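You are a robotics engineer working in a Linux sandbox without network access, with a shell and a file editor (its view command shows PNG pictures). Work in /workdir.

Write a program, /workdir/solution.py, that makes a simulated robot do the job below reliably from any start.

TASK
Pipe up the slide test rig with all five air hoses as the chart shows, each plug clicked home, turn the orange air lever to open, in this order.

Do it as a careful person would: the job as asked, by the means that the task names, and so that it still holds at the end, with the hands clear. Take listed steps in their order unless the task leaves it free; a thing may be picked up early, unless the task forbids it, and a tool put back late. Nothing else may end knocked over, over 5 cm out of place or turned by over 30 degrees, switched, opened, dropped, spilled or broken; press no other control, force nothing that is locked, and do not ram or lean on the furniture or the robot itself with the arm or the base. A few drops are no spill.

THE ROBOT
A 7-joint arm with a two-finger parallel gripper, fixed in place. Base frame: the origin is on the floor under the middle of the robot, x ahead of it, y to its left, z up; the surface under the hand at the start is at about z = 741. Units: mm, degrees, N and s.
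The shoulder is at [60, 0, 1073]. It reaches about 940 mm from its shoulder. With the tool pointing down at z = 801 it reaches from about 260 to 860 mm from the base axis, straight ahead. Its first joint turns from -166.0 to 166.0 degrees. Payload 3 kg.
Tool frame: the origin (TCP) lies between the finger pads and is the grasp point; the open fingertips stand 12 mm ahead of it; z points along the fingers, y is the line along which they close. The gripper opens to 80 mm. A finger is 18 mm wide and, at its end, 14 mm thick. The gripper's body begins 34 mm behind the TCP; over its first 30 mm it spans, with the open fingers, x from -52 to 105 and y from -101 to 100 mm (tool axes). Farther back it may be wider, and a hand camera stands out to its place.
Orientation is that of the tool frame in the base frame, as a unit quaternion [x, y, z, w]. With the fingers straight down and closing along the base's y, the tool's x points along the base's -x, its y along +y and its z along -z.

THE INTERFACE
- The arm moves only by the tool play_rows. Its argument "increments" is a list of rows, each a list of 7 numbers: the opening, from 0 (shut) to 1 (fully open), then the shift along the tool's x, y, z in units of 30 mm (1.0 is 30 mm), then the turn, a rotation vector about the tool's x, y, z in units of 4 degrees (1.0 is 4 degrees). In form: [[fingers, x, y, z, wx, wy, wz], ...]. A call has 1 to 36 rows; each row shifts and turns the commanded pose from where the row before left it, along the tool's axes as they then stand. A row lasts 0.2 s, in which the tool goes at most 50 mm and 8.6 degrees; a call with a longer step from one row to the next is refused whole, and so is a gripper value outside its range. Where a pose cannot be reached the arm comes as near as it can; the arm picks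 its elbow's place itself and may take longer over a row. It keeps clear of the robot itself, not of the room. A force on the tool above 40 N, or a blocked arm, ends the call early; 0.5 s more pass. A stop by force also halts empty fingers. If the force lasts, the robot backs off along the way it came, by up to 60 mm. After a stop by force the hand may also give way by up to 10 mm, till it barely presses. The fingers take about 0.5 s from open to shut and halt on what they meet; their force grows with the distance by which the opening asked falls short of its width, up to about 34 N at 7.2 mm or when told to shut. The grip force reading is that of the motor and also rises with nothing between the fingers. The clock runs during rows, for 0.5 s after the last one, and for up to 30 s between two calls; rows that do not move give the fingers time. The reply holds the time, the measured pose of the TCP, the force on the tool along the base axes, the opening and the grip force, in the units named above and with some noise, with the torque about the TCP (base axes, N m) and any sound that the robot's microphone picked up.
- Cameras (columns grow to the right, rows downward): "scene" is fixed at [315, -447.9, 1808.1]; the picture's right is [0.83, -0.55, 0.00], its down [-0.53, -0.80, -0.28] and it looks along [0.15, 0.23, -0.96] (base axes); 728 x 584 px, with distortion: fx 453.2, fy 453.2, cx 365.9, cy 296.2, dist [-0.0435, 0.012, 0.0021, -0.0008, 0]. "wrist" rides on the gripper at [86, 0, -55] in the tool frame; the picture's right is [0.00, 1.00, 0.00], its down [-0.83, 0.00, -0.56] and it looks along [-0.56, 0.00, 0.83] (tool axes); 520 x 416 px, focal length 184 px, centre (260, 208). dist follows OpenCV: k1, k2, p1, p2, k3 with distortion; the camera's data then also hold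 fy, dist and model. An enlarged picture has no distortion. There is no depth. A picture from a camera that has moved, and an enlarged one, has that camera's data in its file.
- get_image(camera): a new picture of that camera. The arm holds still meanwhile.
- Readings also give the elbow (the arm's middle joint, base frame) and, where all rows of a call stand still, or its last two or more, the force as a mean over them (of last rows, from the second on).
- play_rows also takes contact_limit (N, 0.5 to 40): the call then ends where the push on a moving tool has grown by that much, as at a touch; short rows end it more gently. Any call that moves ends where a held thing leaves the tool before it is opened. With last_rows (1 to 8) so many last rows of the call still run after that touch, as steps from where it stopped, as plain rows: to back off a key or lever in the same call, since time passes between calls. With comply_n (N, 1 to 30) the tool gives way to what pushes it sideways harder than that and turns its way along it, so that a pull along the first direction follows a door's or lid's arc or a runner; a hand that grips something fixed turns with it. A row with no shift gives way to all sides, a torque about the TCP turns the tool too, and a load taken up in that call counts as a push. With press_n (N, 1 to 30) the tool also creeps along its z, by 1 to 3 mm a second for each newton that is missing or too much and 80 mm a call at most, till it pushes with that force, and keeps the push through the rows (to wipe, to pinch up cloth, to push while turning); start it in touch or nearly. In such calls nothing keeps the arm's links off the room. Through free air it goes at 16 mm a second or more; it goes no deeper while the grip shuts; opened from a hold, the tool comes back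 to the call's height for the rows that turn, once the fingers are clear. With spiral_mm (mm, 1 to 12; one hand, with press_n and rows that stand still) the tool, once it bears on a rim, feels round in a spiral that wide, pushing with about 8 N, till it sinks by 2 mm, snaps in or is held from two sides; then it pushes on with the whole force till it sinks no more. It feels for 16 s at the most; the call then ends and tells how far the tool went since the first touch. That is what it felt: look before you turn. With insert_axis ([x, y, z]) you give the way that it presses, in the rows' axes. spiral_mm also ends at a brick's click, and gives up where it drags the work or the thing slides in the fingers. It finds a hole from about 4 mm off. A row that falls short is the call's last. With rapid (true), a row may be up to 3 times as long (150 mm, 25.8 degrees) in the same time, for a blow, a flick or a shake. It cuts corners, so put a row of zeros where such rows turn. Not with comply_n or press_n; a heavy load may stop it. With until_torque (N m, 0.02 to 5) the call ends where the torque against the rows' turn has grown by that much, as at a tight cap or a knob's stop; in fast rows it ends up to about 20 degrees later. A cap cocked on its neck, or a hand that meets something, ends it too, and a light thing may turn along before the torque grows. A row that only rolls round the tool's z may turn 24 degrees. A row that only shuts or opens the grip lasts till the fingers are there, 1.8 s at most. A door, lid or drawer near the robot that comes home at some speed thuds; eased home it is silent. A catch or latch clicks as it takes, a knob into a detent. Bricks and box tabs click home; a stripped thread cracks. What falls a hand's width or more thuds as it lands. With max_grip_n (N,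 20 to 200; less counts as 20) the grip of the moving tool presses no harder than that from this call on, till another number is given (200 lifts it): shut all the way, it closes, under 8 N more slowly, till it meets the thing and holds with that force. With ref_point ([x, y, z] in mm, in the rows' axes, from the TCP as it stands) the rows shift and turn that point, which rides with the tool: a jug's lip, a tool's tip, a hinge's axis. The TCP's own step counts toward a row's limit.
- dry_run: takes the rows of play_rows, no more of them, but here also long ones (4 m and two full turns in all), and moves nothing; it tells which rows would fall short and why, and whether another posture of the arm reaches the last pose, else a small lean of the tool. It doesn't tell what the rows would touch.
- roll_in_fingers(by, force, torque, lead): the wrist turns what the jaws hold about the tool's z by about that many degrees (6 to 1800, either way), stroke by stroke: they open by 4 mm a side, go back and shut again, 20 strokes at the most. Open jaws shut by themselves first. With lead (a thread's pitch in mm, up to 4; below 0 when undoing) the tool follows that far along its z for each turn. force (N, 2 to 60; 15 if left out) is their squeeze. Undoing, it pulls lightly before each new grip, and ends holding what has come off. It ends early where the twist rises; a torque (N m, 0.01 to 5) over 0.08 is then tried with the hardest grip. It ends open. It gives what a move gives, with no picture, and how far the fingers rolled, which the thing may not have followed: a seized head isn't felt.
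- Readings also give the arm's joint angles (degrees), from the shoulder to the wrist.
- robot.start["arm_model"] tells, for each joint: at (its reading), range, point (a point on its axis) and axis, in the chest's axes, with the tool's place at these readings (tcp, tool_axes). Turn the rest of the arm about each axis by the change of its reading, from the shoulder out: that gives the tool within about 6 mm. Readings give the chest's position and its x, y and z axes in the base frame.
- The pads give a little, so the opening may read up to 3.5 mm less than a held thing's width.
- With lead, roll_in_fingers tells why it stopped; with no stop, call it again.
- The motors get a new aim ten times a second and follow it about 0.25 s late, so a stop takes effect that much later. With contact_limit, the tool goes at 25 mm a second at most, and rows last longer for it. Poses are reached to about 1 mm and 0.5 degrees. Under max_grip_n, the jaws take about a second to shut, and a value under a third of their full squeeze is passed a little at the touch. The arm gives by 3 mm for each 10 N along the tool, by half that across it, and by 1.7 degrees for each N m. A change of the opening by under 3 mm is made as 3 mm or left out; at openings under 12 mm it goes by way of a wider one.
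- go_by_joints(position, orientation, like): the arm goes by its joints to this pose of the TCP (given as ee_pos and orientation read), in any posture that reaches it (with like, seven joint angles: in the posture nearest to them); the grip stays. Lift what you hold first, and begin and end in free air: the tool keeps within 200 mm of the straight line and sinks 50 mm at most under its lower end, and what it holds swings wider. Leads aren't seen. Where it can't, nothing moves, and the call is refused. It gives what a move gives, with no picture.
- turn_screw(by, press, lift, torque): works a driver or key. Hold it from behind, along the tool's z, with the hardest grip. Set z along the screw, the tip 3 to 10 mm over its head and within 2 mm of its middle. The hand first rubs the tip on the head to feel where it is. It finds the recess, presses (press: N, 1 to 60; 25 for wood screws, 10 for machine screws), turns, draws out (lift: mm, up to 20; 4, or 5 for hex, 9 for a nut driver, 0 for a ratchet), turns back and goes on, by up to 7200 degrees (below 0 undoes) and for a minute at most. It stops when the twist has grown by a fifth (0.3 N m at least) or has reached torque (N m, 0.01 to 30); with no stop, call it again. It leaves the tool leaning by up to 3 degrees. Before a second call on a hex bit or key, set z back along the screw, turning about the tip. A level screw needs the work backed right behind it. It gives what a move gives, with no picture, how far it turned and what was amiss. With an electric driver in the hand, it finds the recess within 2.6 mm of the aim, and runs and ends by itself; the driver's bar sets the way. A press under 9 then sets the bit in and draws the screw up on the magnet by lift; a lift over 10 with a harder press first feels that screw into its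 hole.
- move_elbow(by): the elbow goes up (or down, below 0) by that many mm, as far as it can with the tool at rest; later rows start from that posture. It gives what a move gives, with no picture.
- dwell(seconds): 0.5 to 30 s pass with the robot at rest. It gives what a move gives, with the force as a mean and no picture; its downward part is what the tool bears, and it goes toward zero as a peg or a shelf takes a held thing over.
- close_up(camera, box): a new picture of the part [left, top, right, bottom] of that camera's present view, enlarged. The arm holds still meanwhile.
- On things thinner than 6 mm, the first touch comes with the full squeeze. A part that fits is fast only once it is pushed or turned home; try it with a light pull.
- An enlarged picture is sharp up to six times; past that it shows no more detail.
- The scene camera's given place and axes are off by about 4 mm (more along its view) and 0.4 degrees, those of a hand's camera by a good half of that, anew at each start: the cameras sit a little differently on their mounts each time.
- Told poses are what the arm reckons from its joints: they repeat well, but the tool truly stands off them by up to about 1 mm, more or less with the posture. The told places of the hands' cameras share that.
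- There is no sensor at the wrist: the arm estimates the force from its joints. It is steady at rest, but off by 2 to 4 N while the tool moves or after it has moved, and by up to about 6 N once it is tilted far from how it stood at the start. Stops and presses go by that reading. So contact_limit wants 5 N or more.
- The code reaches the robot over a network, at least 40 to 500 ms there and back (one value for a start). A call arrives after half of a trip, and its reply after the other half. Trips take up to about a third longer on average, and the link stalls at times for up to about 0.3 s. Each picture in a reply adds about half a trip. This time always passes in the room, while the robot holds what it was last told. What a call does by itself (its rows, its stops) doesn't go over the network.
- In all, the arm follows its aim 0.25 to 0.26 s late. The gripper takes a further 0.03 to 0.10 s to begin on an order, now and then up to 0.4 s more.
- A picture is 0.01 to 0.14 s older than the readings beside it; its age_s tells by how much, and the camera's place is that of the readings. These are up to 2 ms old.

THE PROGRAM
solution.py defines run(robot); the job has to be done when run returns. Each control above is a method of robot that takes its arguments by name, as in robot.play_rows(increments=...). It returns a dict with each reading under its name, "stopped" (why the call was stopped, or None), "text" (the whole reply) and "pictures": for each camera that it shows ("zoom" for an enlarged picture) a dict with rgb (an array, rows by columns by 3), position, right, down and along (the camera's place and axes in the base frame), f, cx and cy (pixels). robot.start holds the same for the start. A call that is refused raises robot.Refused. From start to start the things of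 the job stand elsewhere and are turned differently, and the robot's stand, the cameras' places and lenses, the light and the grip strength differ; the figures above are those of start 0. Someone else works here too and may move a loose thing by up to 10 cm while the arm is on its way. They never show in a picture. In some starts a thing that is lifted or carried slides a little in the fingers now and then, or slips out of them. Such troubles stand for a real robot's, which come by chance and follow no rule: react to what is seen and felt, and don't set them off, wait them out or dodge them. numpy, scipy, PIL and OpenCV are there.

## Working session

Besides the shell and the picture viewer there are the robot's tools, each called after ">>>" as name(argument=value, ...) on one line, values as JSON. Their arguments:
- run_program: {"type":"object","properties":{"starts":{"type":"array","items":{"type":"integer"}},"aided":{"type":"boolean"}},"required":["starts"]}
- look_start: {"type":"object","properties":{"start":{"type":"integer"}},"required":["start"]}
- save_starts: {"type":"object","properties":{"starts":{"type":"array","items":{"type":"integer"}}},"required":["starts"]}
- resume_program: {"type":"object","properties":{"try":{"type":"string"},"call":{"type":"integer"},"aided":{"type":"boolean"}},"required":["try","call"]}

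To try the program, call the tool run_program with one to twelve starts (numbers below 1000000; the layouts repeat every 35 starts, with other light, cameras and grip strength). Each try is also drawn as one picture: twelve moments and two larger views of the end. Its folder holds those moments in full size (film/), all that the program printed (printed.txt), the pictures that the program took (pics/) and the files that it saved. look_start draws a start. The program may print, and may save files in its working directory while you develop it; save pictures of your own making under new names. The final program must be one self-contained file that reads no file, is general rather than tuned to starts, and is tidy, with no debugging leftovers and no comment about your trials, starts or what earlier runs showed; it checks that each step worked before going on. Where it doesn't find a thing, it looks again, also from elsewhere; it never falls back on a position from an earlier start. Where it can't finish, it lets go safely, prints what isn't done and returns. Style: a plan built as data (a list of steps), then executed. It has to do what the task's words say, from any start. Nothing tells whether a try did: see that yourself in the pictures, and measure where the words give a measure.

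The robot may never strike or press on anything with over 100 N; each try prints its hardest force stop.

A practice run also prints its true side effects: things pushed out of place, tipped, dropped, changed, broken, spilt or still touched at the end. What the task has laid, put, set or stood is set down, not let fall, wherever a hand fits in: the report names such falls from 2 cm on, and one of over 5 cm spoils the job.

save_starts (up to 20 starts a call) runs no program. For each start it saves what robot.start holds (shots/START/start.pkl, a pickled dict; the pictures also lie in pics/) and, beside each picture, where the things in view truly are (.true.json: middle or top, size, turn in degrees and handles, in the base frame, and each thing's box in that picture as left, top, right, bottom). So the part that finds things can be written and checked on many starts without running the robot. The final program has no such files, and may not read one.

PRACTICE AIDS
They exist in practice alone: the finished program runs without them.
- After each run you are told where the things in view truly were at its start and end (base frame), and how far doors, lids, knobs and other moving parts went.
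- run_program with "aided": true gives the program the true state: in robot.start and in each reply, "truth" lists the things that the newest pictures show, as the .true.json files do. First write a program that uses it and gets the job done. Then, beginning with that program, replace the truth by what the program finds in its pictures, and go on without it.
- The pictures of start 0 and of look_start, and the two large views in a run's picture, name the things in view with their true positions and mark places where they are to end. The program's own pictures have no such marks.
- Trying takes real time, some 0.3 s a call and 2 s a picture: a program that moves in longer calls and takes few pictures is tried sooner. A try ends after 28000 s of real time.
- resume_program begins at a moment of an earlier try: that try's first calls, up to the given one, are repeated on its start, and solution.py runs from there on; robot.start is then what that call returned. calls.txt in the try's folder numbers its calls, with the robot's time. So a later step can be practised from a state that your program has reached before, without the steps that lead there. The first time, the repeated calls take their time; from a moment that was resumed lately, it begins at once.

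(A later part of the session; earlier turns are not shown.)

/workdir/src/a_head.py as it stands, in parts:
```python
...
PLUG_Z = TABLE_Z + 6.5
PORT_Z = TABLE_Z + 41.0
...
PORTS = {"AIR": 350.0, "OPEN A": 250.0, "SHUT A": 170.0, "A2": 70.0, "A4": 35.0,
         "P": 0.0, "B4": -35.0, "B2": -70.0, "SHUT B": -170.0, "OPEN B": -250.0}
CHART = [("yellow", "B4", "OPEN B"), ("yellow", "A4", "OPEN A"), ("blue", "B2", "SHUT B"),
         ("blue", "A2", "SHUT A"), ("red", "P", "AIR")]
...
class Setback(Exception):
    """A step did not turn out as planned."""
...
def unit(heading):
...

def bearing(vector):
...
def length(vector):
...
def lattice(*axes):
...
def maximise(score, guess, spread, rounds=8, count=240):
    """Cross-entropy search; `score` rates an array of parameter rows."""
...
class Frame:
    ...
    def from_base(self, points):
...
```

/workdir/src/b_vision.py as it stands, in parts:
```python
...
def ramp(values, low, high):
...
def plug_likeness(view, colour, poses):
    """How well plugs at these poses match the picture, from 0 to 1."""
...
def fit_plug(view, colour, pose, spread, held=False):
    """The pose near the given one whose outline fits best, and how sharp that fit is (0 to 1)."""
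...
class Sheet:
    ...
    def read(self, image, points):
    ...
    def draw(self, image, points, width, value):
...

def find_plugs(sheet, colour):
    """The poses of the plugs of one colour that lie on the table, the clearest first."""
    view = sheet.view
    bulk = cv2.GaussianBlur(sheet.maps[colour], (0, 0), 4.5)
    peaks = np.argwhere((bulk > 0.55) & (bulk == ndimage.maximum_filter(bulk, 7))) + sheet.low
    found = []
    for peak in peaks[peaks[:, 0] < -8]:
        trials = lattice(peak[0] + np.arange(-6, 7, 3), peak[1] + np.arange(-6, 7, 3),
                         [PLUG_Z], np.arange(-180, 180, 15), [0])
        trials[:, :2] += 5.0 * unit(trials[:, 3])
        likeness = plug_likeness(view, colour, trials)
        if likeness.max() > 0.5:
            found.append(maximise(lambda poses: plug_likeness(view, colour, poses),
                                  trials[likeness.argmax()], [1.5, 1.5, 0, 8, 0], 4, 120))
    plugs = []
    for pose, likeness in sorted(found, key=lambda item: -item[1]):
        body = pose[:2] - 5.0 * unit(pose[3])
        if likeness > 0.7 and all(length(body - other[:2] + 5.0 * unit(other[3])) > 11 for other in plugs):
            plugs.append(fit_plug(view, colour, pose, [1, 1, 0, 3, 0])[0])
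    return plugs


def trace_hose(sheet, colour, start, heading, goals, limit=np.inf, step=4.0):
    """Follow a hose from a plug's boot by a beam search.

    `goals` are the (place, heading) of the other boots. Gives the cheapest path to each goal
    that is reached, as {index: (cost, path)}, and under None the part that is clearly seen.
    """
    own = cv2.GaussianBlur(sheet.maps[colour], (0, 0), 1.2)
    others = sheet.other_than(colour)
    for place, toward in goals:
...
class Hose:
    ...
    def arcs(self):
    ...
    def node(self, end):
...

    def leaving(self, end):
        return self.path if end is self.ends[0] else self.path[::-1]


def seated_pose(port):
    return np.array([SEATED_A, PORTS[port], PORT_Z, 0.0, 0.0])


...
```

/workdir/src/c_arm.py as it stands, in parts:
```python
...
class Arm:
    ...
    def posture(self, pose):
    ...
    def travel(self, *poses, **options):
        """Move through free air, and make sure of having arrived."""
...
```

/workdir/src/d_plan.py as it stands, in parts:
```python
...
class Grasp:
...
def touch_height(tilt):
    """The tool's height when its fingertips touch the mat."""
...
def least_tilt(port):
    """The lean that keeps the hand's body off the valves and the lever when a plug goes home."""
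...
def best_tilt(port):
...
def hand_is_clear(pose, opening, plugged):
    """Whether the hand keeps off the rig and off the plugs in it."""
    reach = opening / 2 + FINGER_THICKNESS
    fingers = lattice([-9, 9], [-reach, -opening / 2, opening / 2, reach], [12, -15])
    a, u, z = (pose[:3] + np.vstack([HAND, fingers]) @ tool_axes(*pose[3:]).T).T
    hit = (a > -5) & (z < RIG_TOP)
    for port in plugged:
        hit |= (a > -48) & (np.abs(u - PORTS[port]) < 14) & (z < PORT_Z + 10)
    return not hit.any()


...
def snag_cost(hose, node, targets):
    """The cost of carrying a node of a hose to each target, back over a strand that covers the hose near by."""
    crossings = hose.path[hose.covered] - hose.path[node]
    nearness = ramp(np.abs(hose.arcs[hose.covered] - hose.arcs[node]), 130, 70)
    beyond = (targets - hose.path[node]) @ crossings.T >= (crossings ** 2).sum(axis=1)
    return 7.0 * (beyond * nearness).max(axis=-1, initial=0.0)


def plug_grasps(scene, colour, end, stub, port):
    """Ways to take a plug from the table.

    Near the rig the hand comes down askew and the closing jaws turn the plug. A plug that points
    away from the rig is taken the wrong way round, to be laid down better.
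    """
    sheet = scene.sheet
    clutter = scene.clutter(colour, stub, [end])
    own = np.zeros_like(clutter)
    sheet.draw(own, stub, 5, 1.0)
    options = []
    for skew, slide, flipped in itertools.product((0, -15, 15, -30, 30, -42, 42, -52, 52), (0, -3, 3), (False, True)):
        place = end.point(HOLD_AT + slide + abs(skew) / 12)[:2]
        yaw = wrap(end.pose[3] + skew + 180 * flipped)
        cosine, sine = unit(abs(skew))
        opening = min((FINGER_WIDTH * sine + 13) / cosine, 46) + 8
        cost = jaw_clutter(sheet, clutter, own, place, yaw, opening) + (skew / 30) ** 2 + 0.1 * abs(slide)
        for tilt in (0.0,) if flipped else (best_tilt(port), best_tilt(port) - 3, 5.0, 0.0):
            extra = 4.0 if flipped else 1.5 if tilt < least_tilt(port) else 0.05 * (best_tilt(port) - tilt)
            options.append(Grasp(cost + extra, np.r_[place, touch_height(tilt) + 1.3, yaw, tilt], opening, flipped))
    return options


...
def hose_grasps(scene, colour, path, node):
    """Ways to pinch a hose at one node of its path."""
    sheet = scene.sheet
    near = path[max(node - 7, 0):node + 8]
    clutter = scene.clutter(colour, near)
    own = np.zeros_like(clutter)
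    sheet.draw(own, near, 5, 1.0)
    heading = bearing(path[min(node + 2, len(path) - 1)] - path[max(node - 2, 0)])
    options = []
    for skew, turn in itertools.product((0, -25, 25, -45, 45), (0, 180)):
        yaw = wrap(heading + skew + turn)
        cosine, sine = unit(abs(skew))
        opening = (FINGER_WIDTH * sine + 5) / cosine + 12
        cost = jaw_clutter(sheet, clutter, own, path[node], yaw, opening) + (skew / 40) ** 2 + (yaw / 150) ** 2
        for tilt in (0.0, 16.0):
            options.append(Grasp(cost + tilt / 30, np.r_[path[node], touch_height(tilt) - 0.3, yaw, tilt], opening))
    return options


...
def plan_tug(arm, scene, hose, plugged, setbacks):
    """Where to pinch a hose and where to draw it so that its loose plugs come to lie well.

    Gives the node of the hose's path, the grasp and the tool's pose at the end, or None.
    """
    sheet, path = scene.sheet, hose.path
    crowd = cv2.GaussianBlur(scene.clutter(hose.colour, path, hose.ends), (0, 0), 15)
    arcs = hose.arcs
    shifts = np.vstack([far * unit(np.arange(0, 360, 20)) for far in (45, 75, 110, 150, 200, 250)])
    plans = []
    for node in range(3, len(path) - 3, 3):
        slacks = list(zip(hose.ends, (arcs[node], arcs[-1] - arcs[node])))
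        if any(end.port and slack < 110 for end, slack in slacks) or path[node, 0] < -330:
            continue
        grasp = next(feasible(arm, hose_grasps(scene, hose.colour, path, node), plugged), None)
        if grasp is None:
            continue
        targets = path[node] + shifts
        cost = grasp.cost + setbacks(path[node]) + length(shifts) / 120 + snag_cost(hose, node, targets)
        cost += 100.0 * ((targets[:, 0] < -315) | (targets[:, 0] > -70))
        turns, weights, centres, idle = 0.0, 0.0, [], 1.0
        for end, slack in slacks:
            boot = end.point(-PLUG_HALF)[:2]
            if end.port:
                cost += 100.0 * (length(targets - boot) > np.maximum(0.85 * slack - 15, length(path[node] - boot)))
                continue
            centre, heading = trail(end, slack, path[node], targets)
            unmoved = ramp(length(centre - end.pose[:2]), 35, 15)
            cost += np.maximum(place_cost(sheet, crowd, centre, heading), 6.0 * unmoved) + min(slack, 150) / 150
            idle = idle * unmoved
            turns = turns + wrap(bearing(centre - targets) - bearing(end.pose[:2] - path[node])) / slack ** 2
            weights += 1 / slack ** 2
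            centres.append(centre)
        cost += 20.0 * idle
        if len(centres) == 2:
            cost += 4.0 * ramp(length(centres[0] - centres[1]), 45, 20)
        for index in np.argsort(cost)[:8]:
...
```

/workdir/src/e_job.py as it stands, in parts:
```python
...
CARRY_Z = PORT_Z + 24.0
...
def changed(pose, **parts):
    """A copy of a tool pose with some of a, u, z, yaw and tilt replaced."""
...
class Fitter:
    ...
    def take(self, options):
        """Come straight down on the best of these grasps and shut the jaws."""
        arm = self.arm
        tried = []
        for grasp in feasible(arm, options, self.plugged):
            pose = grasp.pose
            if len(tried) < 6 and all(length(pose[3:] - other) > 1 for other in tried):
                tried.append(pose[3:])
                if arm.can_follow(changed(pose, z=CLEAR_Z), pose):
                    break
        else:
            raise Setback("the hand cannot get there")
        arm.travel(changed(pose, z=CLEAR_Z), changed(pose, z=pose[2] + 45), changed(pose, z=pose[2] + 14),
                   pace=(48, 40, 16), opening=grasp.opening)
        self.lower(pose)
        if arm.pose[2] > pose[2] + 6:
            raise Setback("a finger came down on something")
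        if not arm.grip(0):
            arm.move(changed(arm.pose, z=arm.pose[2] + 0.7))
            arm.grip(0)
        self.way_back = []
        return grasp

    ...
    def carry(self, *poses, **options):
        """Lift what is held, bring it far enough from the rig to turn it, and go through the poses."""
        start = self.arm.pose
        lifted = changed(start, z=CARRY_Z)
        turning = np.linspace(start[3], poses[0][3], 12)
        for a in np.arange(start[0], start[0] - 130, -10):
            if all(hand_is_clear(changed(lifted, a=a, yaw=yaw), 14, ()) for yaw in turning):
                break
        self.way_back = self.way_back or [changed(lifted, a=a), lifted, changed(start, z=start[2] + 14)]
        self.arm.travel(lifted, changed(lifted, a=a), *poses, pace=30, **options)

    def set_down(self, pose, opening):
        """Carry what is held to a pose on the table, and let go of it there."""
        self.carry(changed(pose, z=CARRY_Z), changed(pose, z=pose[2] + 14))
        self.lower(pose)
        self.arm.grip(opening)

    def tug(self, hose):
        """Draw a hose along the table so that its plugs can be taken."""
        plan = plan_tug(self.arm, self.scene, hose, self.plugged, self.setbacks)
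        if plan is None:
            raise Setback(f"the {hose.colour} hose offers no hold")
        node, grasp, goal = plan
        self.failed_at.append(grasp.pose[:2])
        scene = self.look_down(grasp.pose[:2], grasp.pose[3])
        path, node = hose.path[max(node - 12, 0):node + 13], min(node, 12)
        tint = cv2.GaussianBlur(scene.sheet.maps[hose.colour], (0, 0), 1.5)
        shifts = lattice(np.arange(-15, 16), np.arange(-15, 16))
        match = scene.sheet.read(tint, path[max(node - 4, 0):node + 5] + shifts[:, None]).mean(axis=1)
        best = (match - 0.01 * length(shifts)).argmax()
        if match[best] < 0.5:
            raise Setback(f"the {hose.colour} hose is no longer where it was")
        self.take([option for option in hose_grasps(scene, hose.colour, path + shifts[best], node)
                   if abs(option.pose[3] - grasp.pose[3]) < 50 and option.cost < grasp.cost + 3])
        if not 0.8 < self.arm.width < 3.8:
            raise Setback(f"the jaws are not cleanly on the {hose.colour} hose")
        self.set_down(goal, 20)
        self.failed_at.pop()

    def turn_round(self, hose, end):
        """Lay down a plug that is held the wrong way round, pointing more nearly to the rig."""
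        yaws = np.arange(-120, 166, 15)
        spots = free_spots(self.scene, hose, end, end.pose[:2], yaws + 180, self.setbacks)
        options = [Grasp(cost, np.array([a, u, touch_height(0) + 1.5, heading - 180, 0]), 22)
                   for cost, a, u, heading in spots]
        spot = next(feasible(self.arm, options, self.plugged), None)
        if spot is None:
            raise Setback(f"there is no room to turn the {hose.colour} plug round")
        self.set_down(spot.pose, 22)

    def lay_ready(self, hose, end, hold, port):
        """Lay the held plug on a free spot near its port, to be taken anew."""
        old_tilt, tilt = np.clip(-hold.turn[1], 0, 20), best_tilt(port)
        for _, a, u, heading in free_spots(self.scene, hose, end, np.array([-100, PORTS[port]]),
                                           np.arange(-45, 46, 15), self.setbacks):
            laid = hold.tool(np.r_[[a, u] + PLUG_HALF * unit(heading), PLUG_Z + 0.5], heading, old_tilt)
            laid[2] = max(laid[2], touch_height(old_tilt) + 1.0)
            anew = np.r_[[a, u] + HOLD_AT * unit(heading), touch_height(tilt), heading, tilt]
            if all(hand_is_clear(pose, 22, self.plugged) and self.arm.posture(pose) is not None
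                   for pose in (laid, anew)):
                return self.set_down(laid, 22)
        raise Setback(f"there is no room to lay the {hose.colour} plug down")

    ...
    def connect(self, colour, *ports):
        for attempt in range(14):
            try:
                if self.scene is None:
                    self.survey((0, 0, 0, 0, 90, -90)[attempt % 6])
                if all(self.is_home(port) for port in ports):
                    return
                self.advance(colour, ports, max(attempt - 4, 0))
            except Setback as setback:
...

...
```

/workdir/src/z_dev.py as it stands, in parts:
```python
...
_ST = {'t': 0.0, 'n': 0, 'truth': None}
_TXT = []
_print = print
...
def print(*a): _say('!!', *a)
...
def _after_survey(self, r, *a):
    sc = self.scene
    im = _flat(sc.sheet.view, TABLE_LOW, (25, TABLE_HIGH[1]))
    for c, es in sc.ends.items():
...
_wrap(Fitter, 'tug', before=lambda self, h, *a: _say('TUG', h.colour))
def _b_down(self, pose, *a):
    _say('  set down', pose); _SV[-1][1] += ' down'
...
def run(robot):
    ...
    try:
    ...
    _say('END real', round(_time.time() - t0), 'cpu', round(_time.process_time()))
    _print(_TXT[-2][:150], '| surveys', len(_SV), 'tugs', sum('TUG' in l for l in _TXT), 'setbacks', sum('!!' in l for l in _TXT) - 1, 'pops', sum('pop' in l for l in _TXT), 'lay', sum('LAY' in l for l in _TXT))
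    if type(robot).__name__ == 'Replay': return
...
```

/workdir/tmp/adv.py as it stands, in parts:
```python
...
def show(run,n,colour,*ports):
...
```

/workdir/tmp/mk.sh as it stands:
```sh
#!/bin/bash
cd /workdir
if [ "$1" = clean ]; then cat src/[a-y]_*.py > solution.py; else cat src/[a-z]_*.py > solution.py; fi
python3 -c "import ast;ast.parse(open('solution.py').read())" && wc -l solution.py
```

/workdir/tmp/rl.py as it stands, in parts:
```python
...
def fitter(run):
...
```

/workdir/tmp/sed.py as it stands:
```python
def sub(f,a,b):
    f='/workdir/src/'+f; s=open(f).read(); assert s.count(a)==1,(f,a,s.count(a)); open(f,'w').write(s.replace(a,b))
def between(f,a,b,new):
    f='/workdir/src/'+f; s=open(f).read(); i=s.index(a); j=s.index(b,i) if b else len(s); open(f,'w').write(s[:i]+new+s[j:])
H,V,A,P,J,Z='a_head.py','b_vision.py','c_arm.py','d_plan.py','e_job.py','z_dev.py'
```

View /workdir/tmp/m.png

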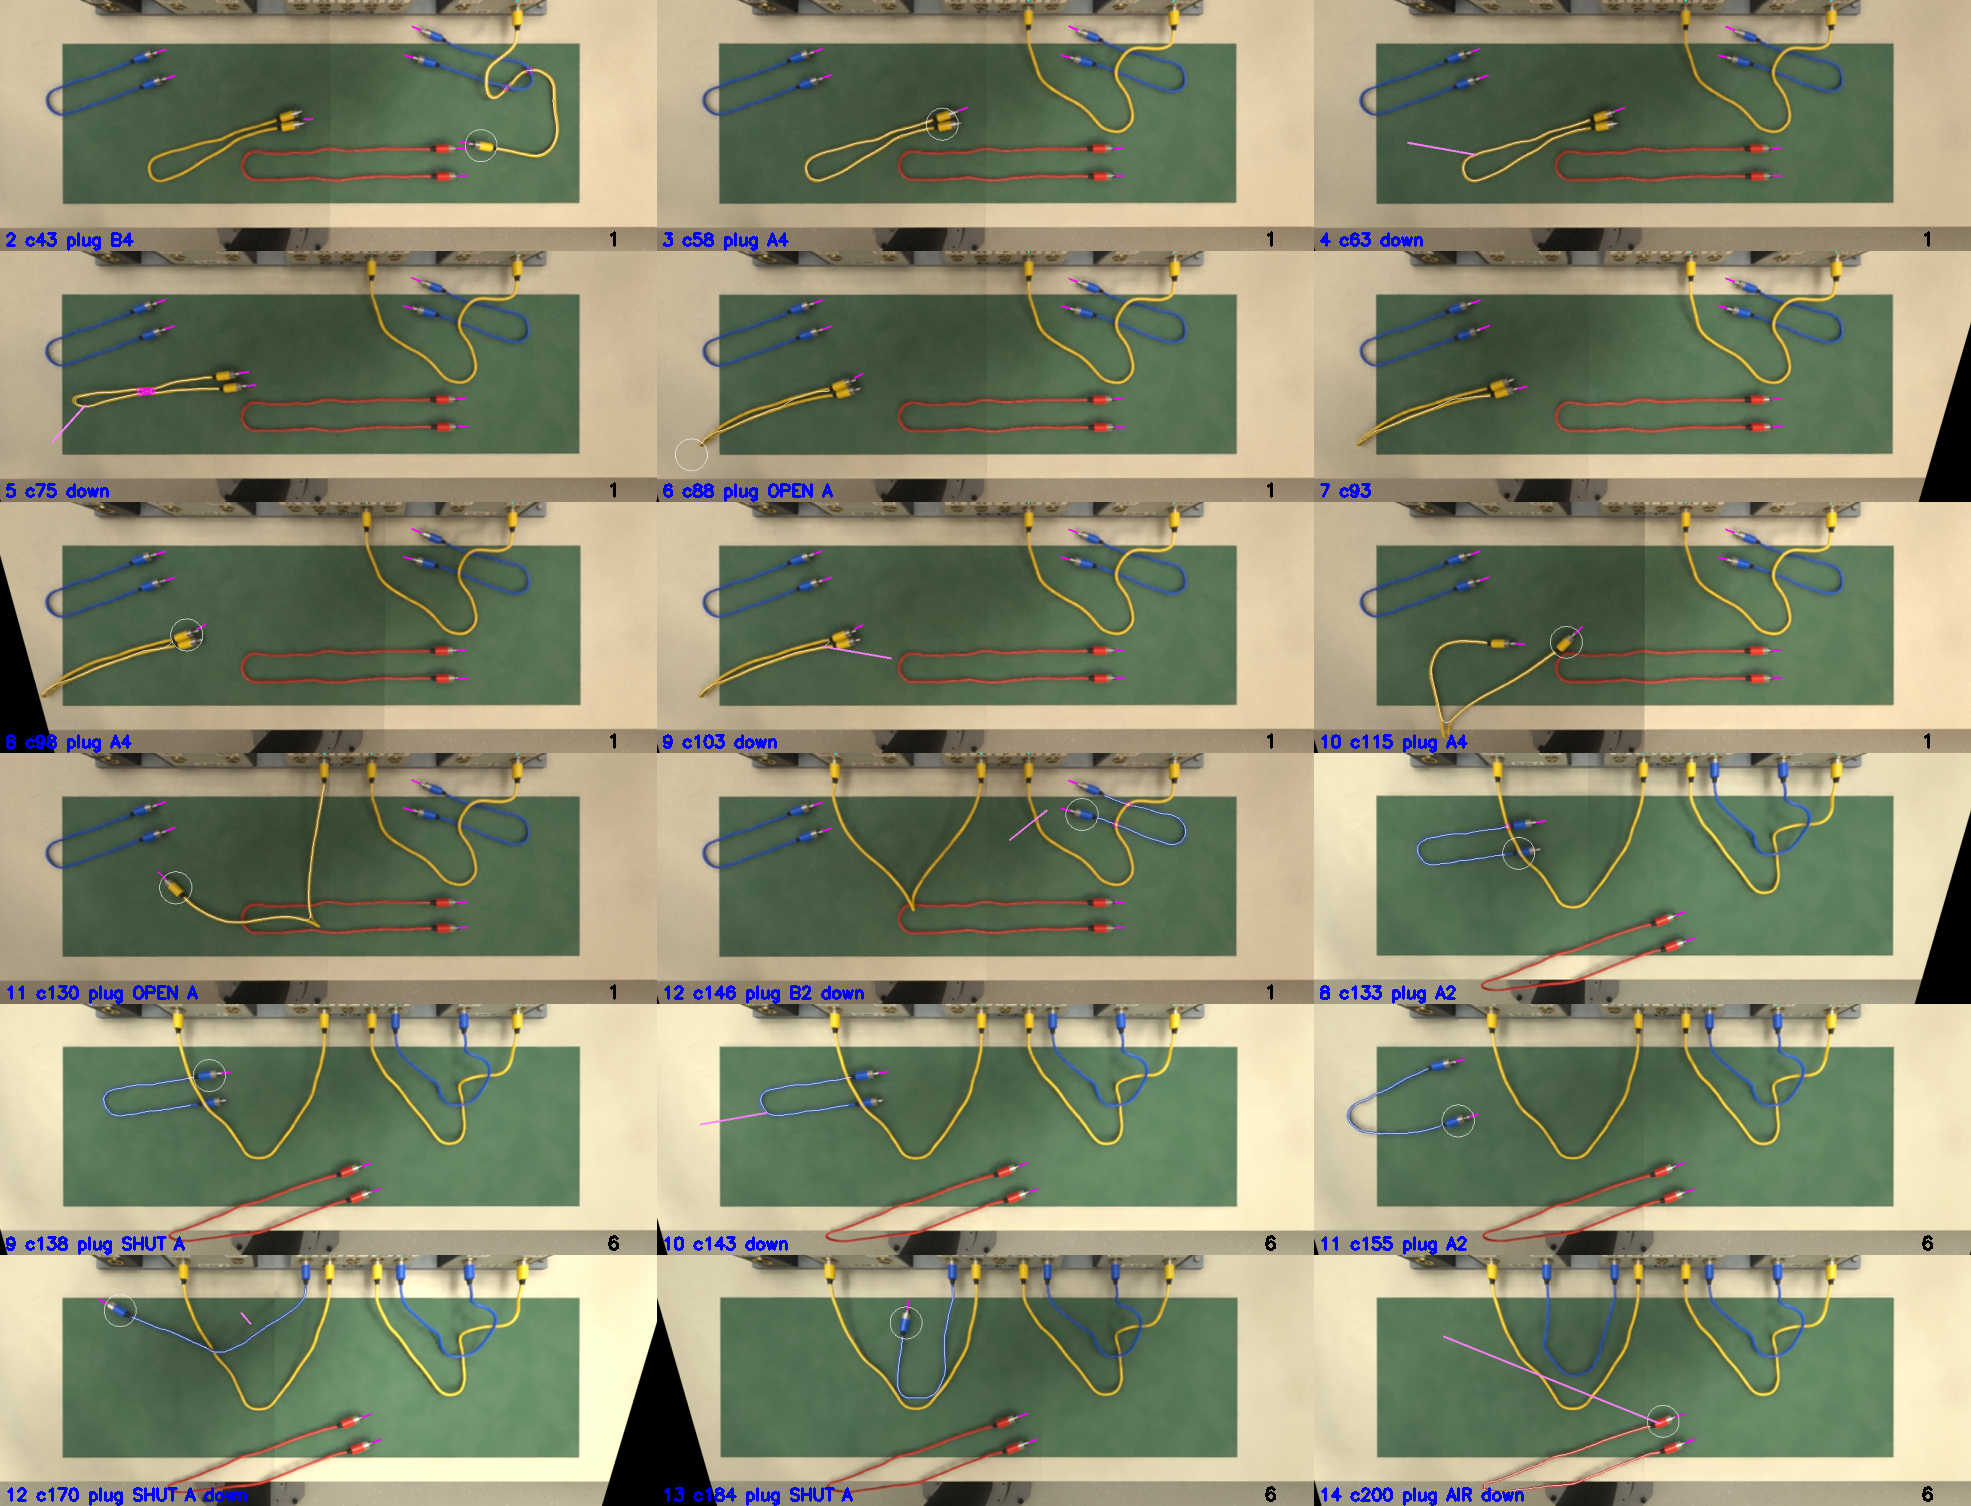

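```bash
cd /workdir; cp -r src tmp/src_v3; cat > tmp/e.py <<'E'
exec(open('/workdir/tmp/sed.py').read())
sub(P,'(a > -48) & (np.abs(u - PORTS[port]) < 14) & (z < PORT_Z + 10)','(a > -40) & (np.abs(u - PORTS[port]) < 13) & (z < PORT_Z + 9.5)')
sub(P,'''        for tilt in (0.0,) if flipped else (best_tilt(port), best_tilt(port) - 3, 5.0, 0.0):
            extra = 4.0 if flipped else 1.5 if tilt < least_tilt(port) else 0.05 * (best_tilt(port) - tilt)
''','''        for tilt in (0.0, 12.0) if flipped else (best_tilt(port), best_tilt(port) - 3, 5.0, 0.0, 23.0):
            extra = 4.0 if flipped else 1.5 if tilt < least_tilt(port) else 0.05 * abs(best_tilt(port) - tilt)
''')
sub(P,'(0, -25, 25, -45, 45), (0, 180)','(0, -25, 25, -45, 45, -58, 58, -67, 67), (0, 180)')
sub(P,'''        for tilt in (0.0, 16.0):
            options.append(Grasp(cost + tilt / 30, np.r_[path[node], touch_height(tilt) - 0.3, yaw, tilt], opening))''','''        for tilt in (0.0, 14.0, 25.0):
            options.append(Grasp(cost + tilt / 25, np.r_[path[node], touch_height(tilt) + 0.3, yaw, tilt], opening))''')
sub(P,'''    arcs = hose.arcs
''','''    slacks = [hose.least_slack(end) if end.port else hose.slack(end) for end in hose.ends]
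''')
sub(P,'''        slacks = list(zip(hose.ends, (arcs[node], arcs[-1] - arcs[node])))
        if any(end.port and slack < 110 for end, slack in slacks) or path[node, 0] < -330:''','''        legs = [(end, slack[node]) for end, slack in zip(hose.ends, slacks)]
        if any(end.port and slack < 100 for end, slack in legs) or path[node, 0] < -330:''')
sub(P,'for end, slack in slacks:','for end, slack in legs:')
sub(P,'100.0 * ((targets[:, 0] < -315) | (targets[:, 0] > -70))','100.0 * (np.abs(targets - [-192, 40]) > [123, 480]).any(axis=1)')
sub(P,'+ min(slack, 150) / 150','+ min(slack, 160) / 80')
sub(P,'''    nearness = ramp(np.abs(hose.arcs[hose.covered] - hose.arcs[node]), 130, 70)''','''    nearness = ramp(np.abs(hose.arcs[hose.covered] - hose.arcs[node]), 130, 70)''')
sub(V,'''    def leaving(self, end):''','''    def slack(self, end):
        """The length of hose from this end to each node."""
        return np.abs(self.arcs - self.arcs[self.node(end)])

    def least_slack(self, end):
        """The same, allowing that the trace may have changed strands where the hose meets itself."""
        slack = self.slack(end)
        nearest = np.where(length(self.path[:, None] - self.path) < 14, slack, np.inf).min(axis=1)
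        return (nearest + np.abs(slack[:, None] - slack)).min(axis=1)

    def leaving(self, end):''')
between(V,'def find_plugs(','def trace_hose(','''def find_plugs(sheet, colour):
    """The poses of the plugs of one colour that lie on the table."""
    view, tint, plugs = sheet.view, sheet.maps[colour].copy(), []
    for _ in range(16):
        bulk = cv2.GaussianBlur(tint, (0, 0), 4.5)
        if bulk.max() < 0.55:
            break
        peak = np.unravel_index(bulk.argmax(), bulk.shape) + sheet.low
        trials = lattice(peak[0] + np.arange(-6, 7, 3), peak[1] + np.arange(-6, 7, 3),
                         [PLUG_Z], np.arange(-180, 180, 15), [0])
        trials[:, :2] += 5.0 * unit(trials[:, 3])
        pose, likeness = maximise(lambda poses: plug_likeness(view, colour, poses),
                                  trials[plug_likeness(view, colour, trials).argmax()], [1.5, 1.5, 0, 8, 0], 4, 120)
        if likeness > 0.7 and pose[0] < -8 and all(length(pose[:2] - other[:2]) > 10 for other in plugs):
            plugs.append(fit_plug(view, colour, pose, [1, 1, 0, 3, 0])[0])
            sheet.draw(tint, pose[:2] + np.array([[-11.0], [1.0]]) * unit(pose[3]), 13, 0.0)
        else:
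            sheet.draw(tint, np.array([peak, peak]), 12, 0.0)
    return plugs


''')
between(J,'''        path, node = hose.path[max(node - 12''','''        self.set_down(goal, 20)''','''        path, node = retrace(scene.sheet, hose, node)
        self.take([option for option in hose_grasps(scene, hose.colour, path, node)
                   if abs(option.pose[3] - grasp.pose[3]) < 60 and option.cost < grasp.cost + 4])
        if not 0.8 < self.arm.width < 4.2:
            raise Setback(f"the jaws are not cleanly on the {hose.colour} hose")
''')
sub(V,'''def seated_pose(port):''','''def retrace(sheet, hose, node):
    """The stretch of a hose about one node of its path, in a new view, and that node's number in it."""
    known = hose.path[max(node - 2, 0):node + 3]
    tint = cv2.GaussianBlur(sheet.maps[hose.colour], (0, 0), 1.5)
    shifts = lattice(np.arange(-15, 16), np.arange(-15, 16))
    match = sheet.read(tint, known + shifts[:, None]).mean(axis=1)
    best = (match - 0.01 * length(shifts)).argmax()
    if match[best] < 0.5:
        raise Setback(f"the {hose.colour} hose is no longer where it was")
    back, onward = (trace_hose(sheet, hose.colour, hose.path[node] + shifts[best],
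                               bearing(known[-1] - known[0]) + turn, [], 44)[None][1] for turn in (180, 0))
    return np.vstack([back[::-1], onward[1:]]), len(back) - 1


def seated_pose(port):''')
sub(P,'near = path[max(node - 7, 0):node + 8]','near = path[max(node - 10, 0):node + 11]')
between(J,'''        self.way_back = self.way_back or''','''    def set_down''','''        backed = changed(lifted, a=a)
        share = min(30 / max(length(poses[0][:2] - backed[:2]), 1), 1)
        turned = changed(backed + share * (poses[0] - backed), yaw=poses[0][3])
        self.way_back = self.way_back or [turned, backed, lifted, changed(start, z=start[2] + 14)]
        self.arm.travel(lifted, backed, *[turned] * (self.arm.posture(turned) is not None), *poses, pace=30, **options)

''')
sub(J,'''    def set_down(self, pose, opening):
        """Carry what is held to a pose on the table, and let go of it there."""
        self.carry(changed(pose, z=CARRY_Z), changed(pose, z=pose[2] + 14))''','''    def set_down(self, pose, opening, run_up=0.0):
        """Carry what is held to a pose on the table, the last `run_up` mm forward, and let go of it."""
        self.carry(np.r_[pose[:2] - run_up * unit(pose[3]), CARRY_Z, pose[3:]], changed(pose, z=pose[2] + 14))''')
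sub(J,'return self.set_down(laid, 22)','return self.set_down(laid, 22, run_up=50)')
sub(J,'''        options = [Grasp(cost, np.array([a, u, touch_height(0) + 1.5, heading - 180, 0]), 22)''','''        tilt = self.arm.aim[4]
        options = [Grasp(cost, np.array([a, u, touch_height(tilt) + 1.5, heading - 180, tilt]), 22)''')
sub(J,'range(14)','range(24)')
sub(J,'max(attempt - 4, 0)','max(attempt - 7, 0)')
sub(J,'''        else:
            raise Setback("the hand cannot get there")''','''        else:
            raise Setback("the hand cannot get there" if options else "there is no room for the jaws")''')
sub(Z,'def _b_down(self, pose, *a):','def _b_down(self, pose, *a, **k):')
sub(Z,"""    _print(_TXT[-2][:150],""","""    verdict = ''
    if _ST['truth'] and _ST.get('fitter'):
        fr = _ST['fitter'].arm.frame; got = []
        things = _ST.get('survey_truth') or []
        plugs = [x for x in things if 'plug' in x['name']]
        for x in plugs:
            p = fr.from_base(x['centre']); port = min(PORTS, key=lambda k: abs(PORTS[k] - p[1]))
            got.append((x['name'].split()[0], port if abs(PORTS[port] - p[1]) < 4 and p[0] > -15.5 and p[2] > 775 else '?'))
        pairs = sorted((a[0], *sorted((a[1], b[1]))) for a, b in zip(got[::2], got[1::2]))
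        verdict = 'PAIRS OK' if pairs == sorted((c, *sorted(ps)) for c, *ps in CHART) else f'PAIRS {pairs}'
    _print(verdict, _TXT[-2][:150].replace('All five hoses are plugged in and the air lever is open.', 'done'),""")
sub(Z,"""    sc = self.scene
""","""    sc = self.scene; _ST['fitter'] = self; _ST['survey_truth'] = _ST['truth']
""")
E
python3 tmp/e.py && tmp/mk.sh; cat > tmp/d1.py <<'E'
exec(open('/workdir/tmp/adv.py').read().split("if __name__")[0])
for n in (5,6): show('016_start10',n,'blue','B2','SHUT B')
for n in (3,4,5,6,8): show('016_start1',n,'yellow','A4','OPEN A')
show('016_start24',6,'yellow','A4','OPEN A'); show('016_start24',12,'blue','B2','SHUT B'); show('016_start22',12,'red','P','AIR')
for run,n in (('016_start1',3),('016_start1',6),('016_start1',8),('016_start31',0),('016_start24',1),('016_start22',12),('016_start6',8)):
    f,at,log=fitter(run); t=time.time(); at(n); print(run,n,{c[0]:sum(e.port is None for e in es) for c,es in f.scene.ends.items()},len(f.plugged),round(time.time()-t,1))
E
time python3 tmp/d1.py
```

```text
1457 solution.py
016_start10 5 TUG (60, 79, array([ -57.9, -207. ,  756.3,  -24.8,   14. ]), array([-292.8, -292.5,  760.2,  -95. ,    0. ]))
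016_start10 6 TUG (60, 79, array([ -57.9, -207.1,  756.3,  -23.9,   14. ]), array([-292.8, -292.6,  760.2,  -95. ,    0. ]))
016_start1 3 TUG (48, 115, array([-224.8,  299. ,  754.5,  -64.5,    0. ]), array([-205.7,  407.4,  760.2,  -74.7,    0. ]))
016_start1 4 TUG (66, 115, array([-226.8,  302.5,  754.5,  -67.3,    0. ]), array([-207.7,  410.8,  760.2,  -77.5,    0. ]))
016_start1 5 TUG (51, 117, array([-207.2,  418.7,  754.5,   33.1,    0. ]), array([-244.7,  483.7,  760.2,   39.6,    0. ]))
016_start1 6 TUG None
016_start1 8 TUG None
016_start24 6 TUG (102, 116, array([-116.1,  101. ,  754.5,  -52.5,    0. ]), array([-108.3,   56.7,  760.2,  -23.6,    0. ]))
016_start24 12 TUG (60, 81, array([-167.8, -192.9,  754.5,   74. ,    0. ]), array([-112.8,  -97.6,  760.2,   12.5,    0. ]))
016_start22 12 TUG (153, 159, array([-173.9,  266.4,  754.5,  -80.5,    0. ]), array([-196.4,  305.4,  760.2,  -69.9,    0. ]))
016_start1 3 {'b': 4, 'y': 2, 'r': 2} 2 0.7
016_start1 6 {'b': 4, 'y': 2, 'r': 2} 2 0.9
016_start1 8 {'b': 4, 'y': 2, 'r': 2} 2 0.9
016_start31 0 {'b': 4, 'y': 4, 'r': 2} 0 1.0
016_start24 1 {'b': 4, 'y': 4, 'r': 2} 0 1.0
016_start22 12 {'b': 0, 'y': 0, 'r': 1} 8 1.2
016_start6 8 {'b': 1, 'y': 0, 'r': 2} 6 1.3
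real	0m33.163s
user	0m32.684s
sys	0m0.623s
```

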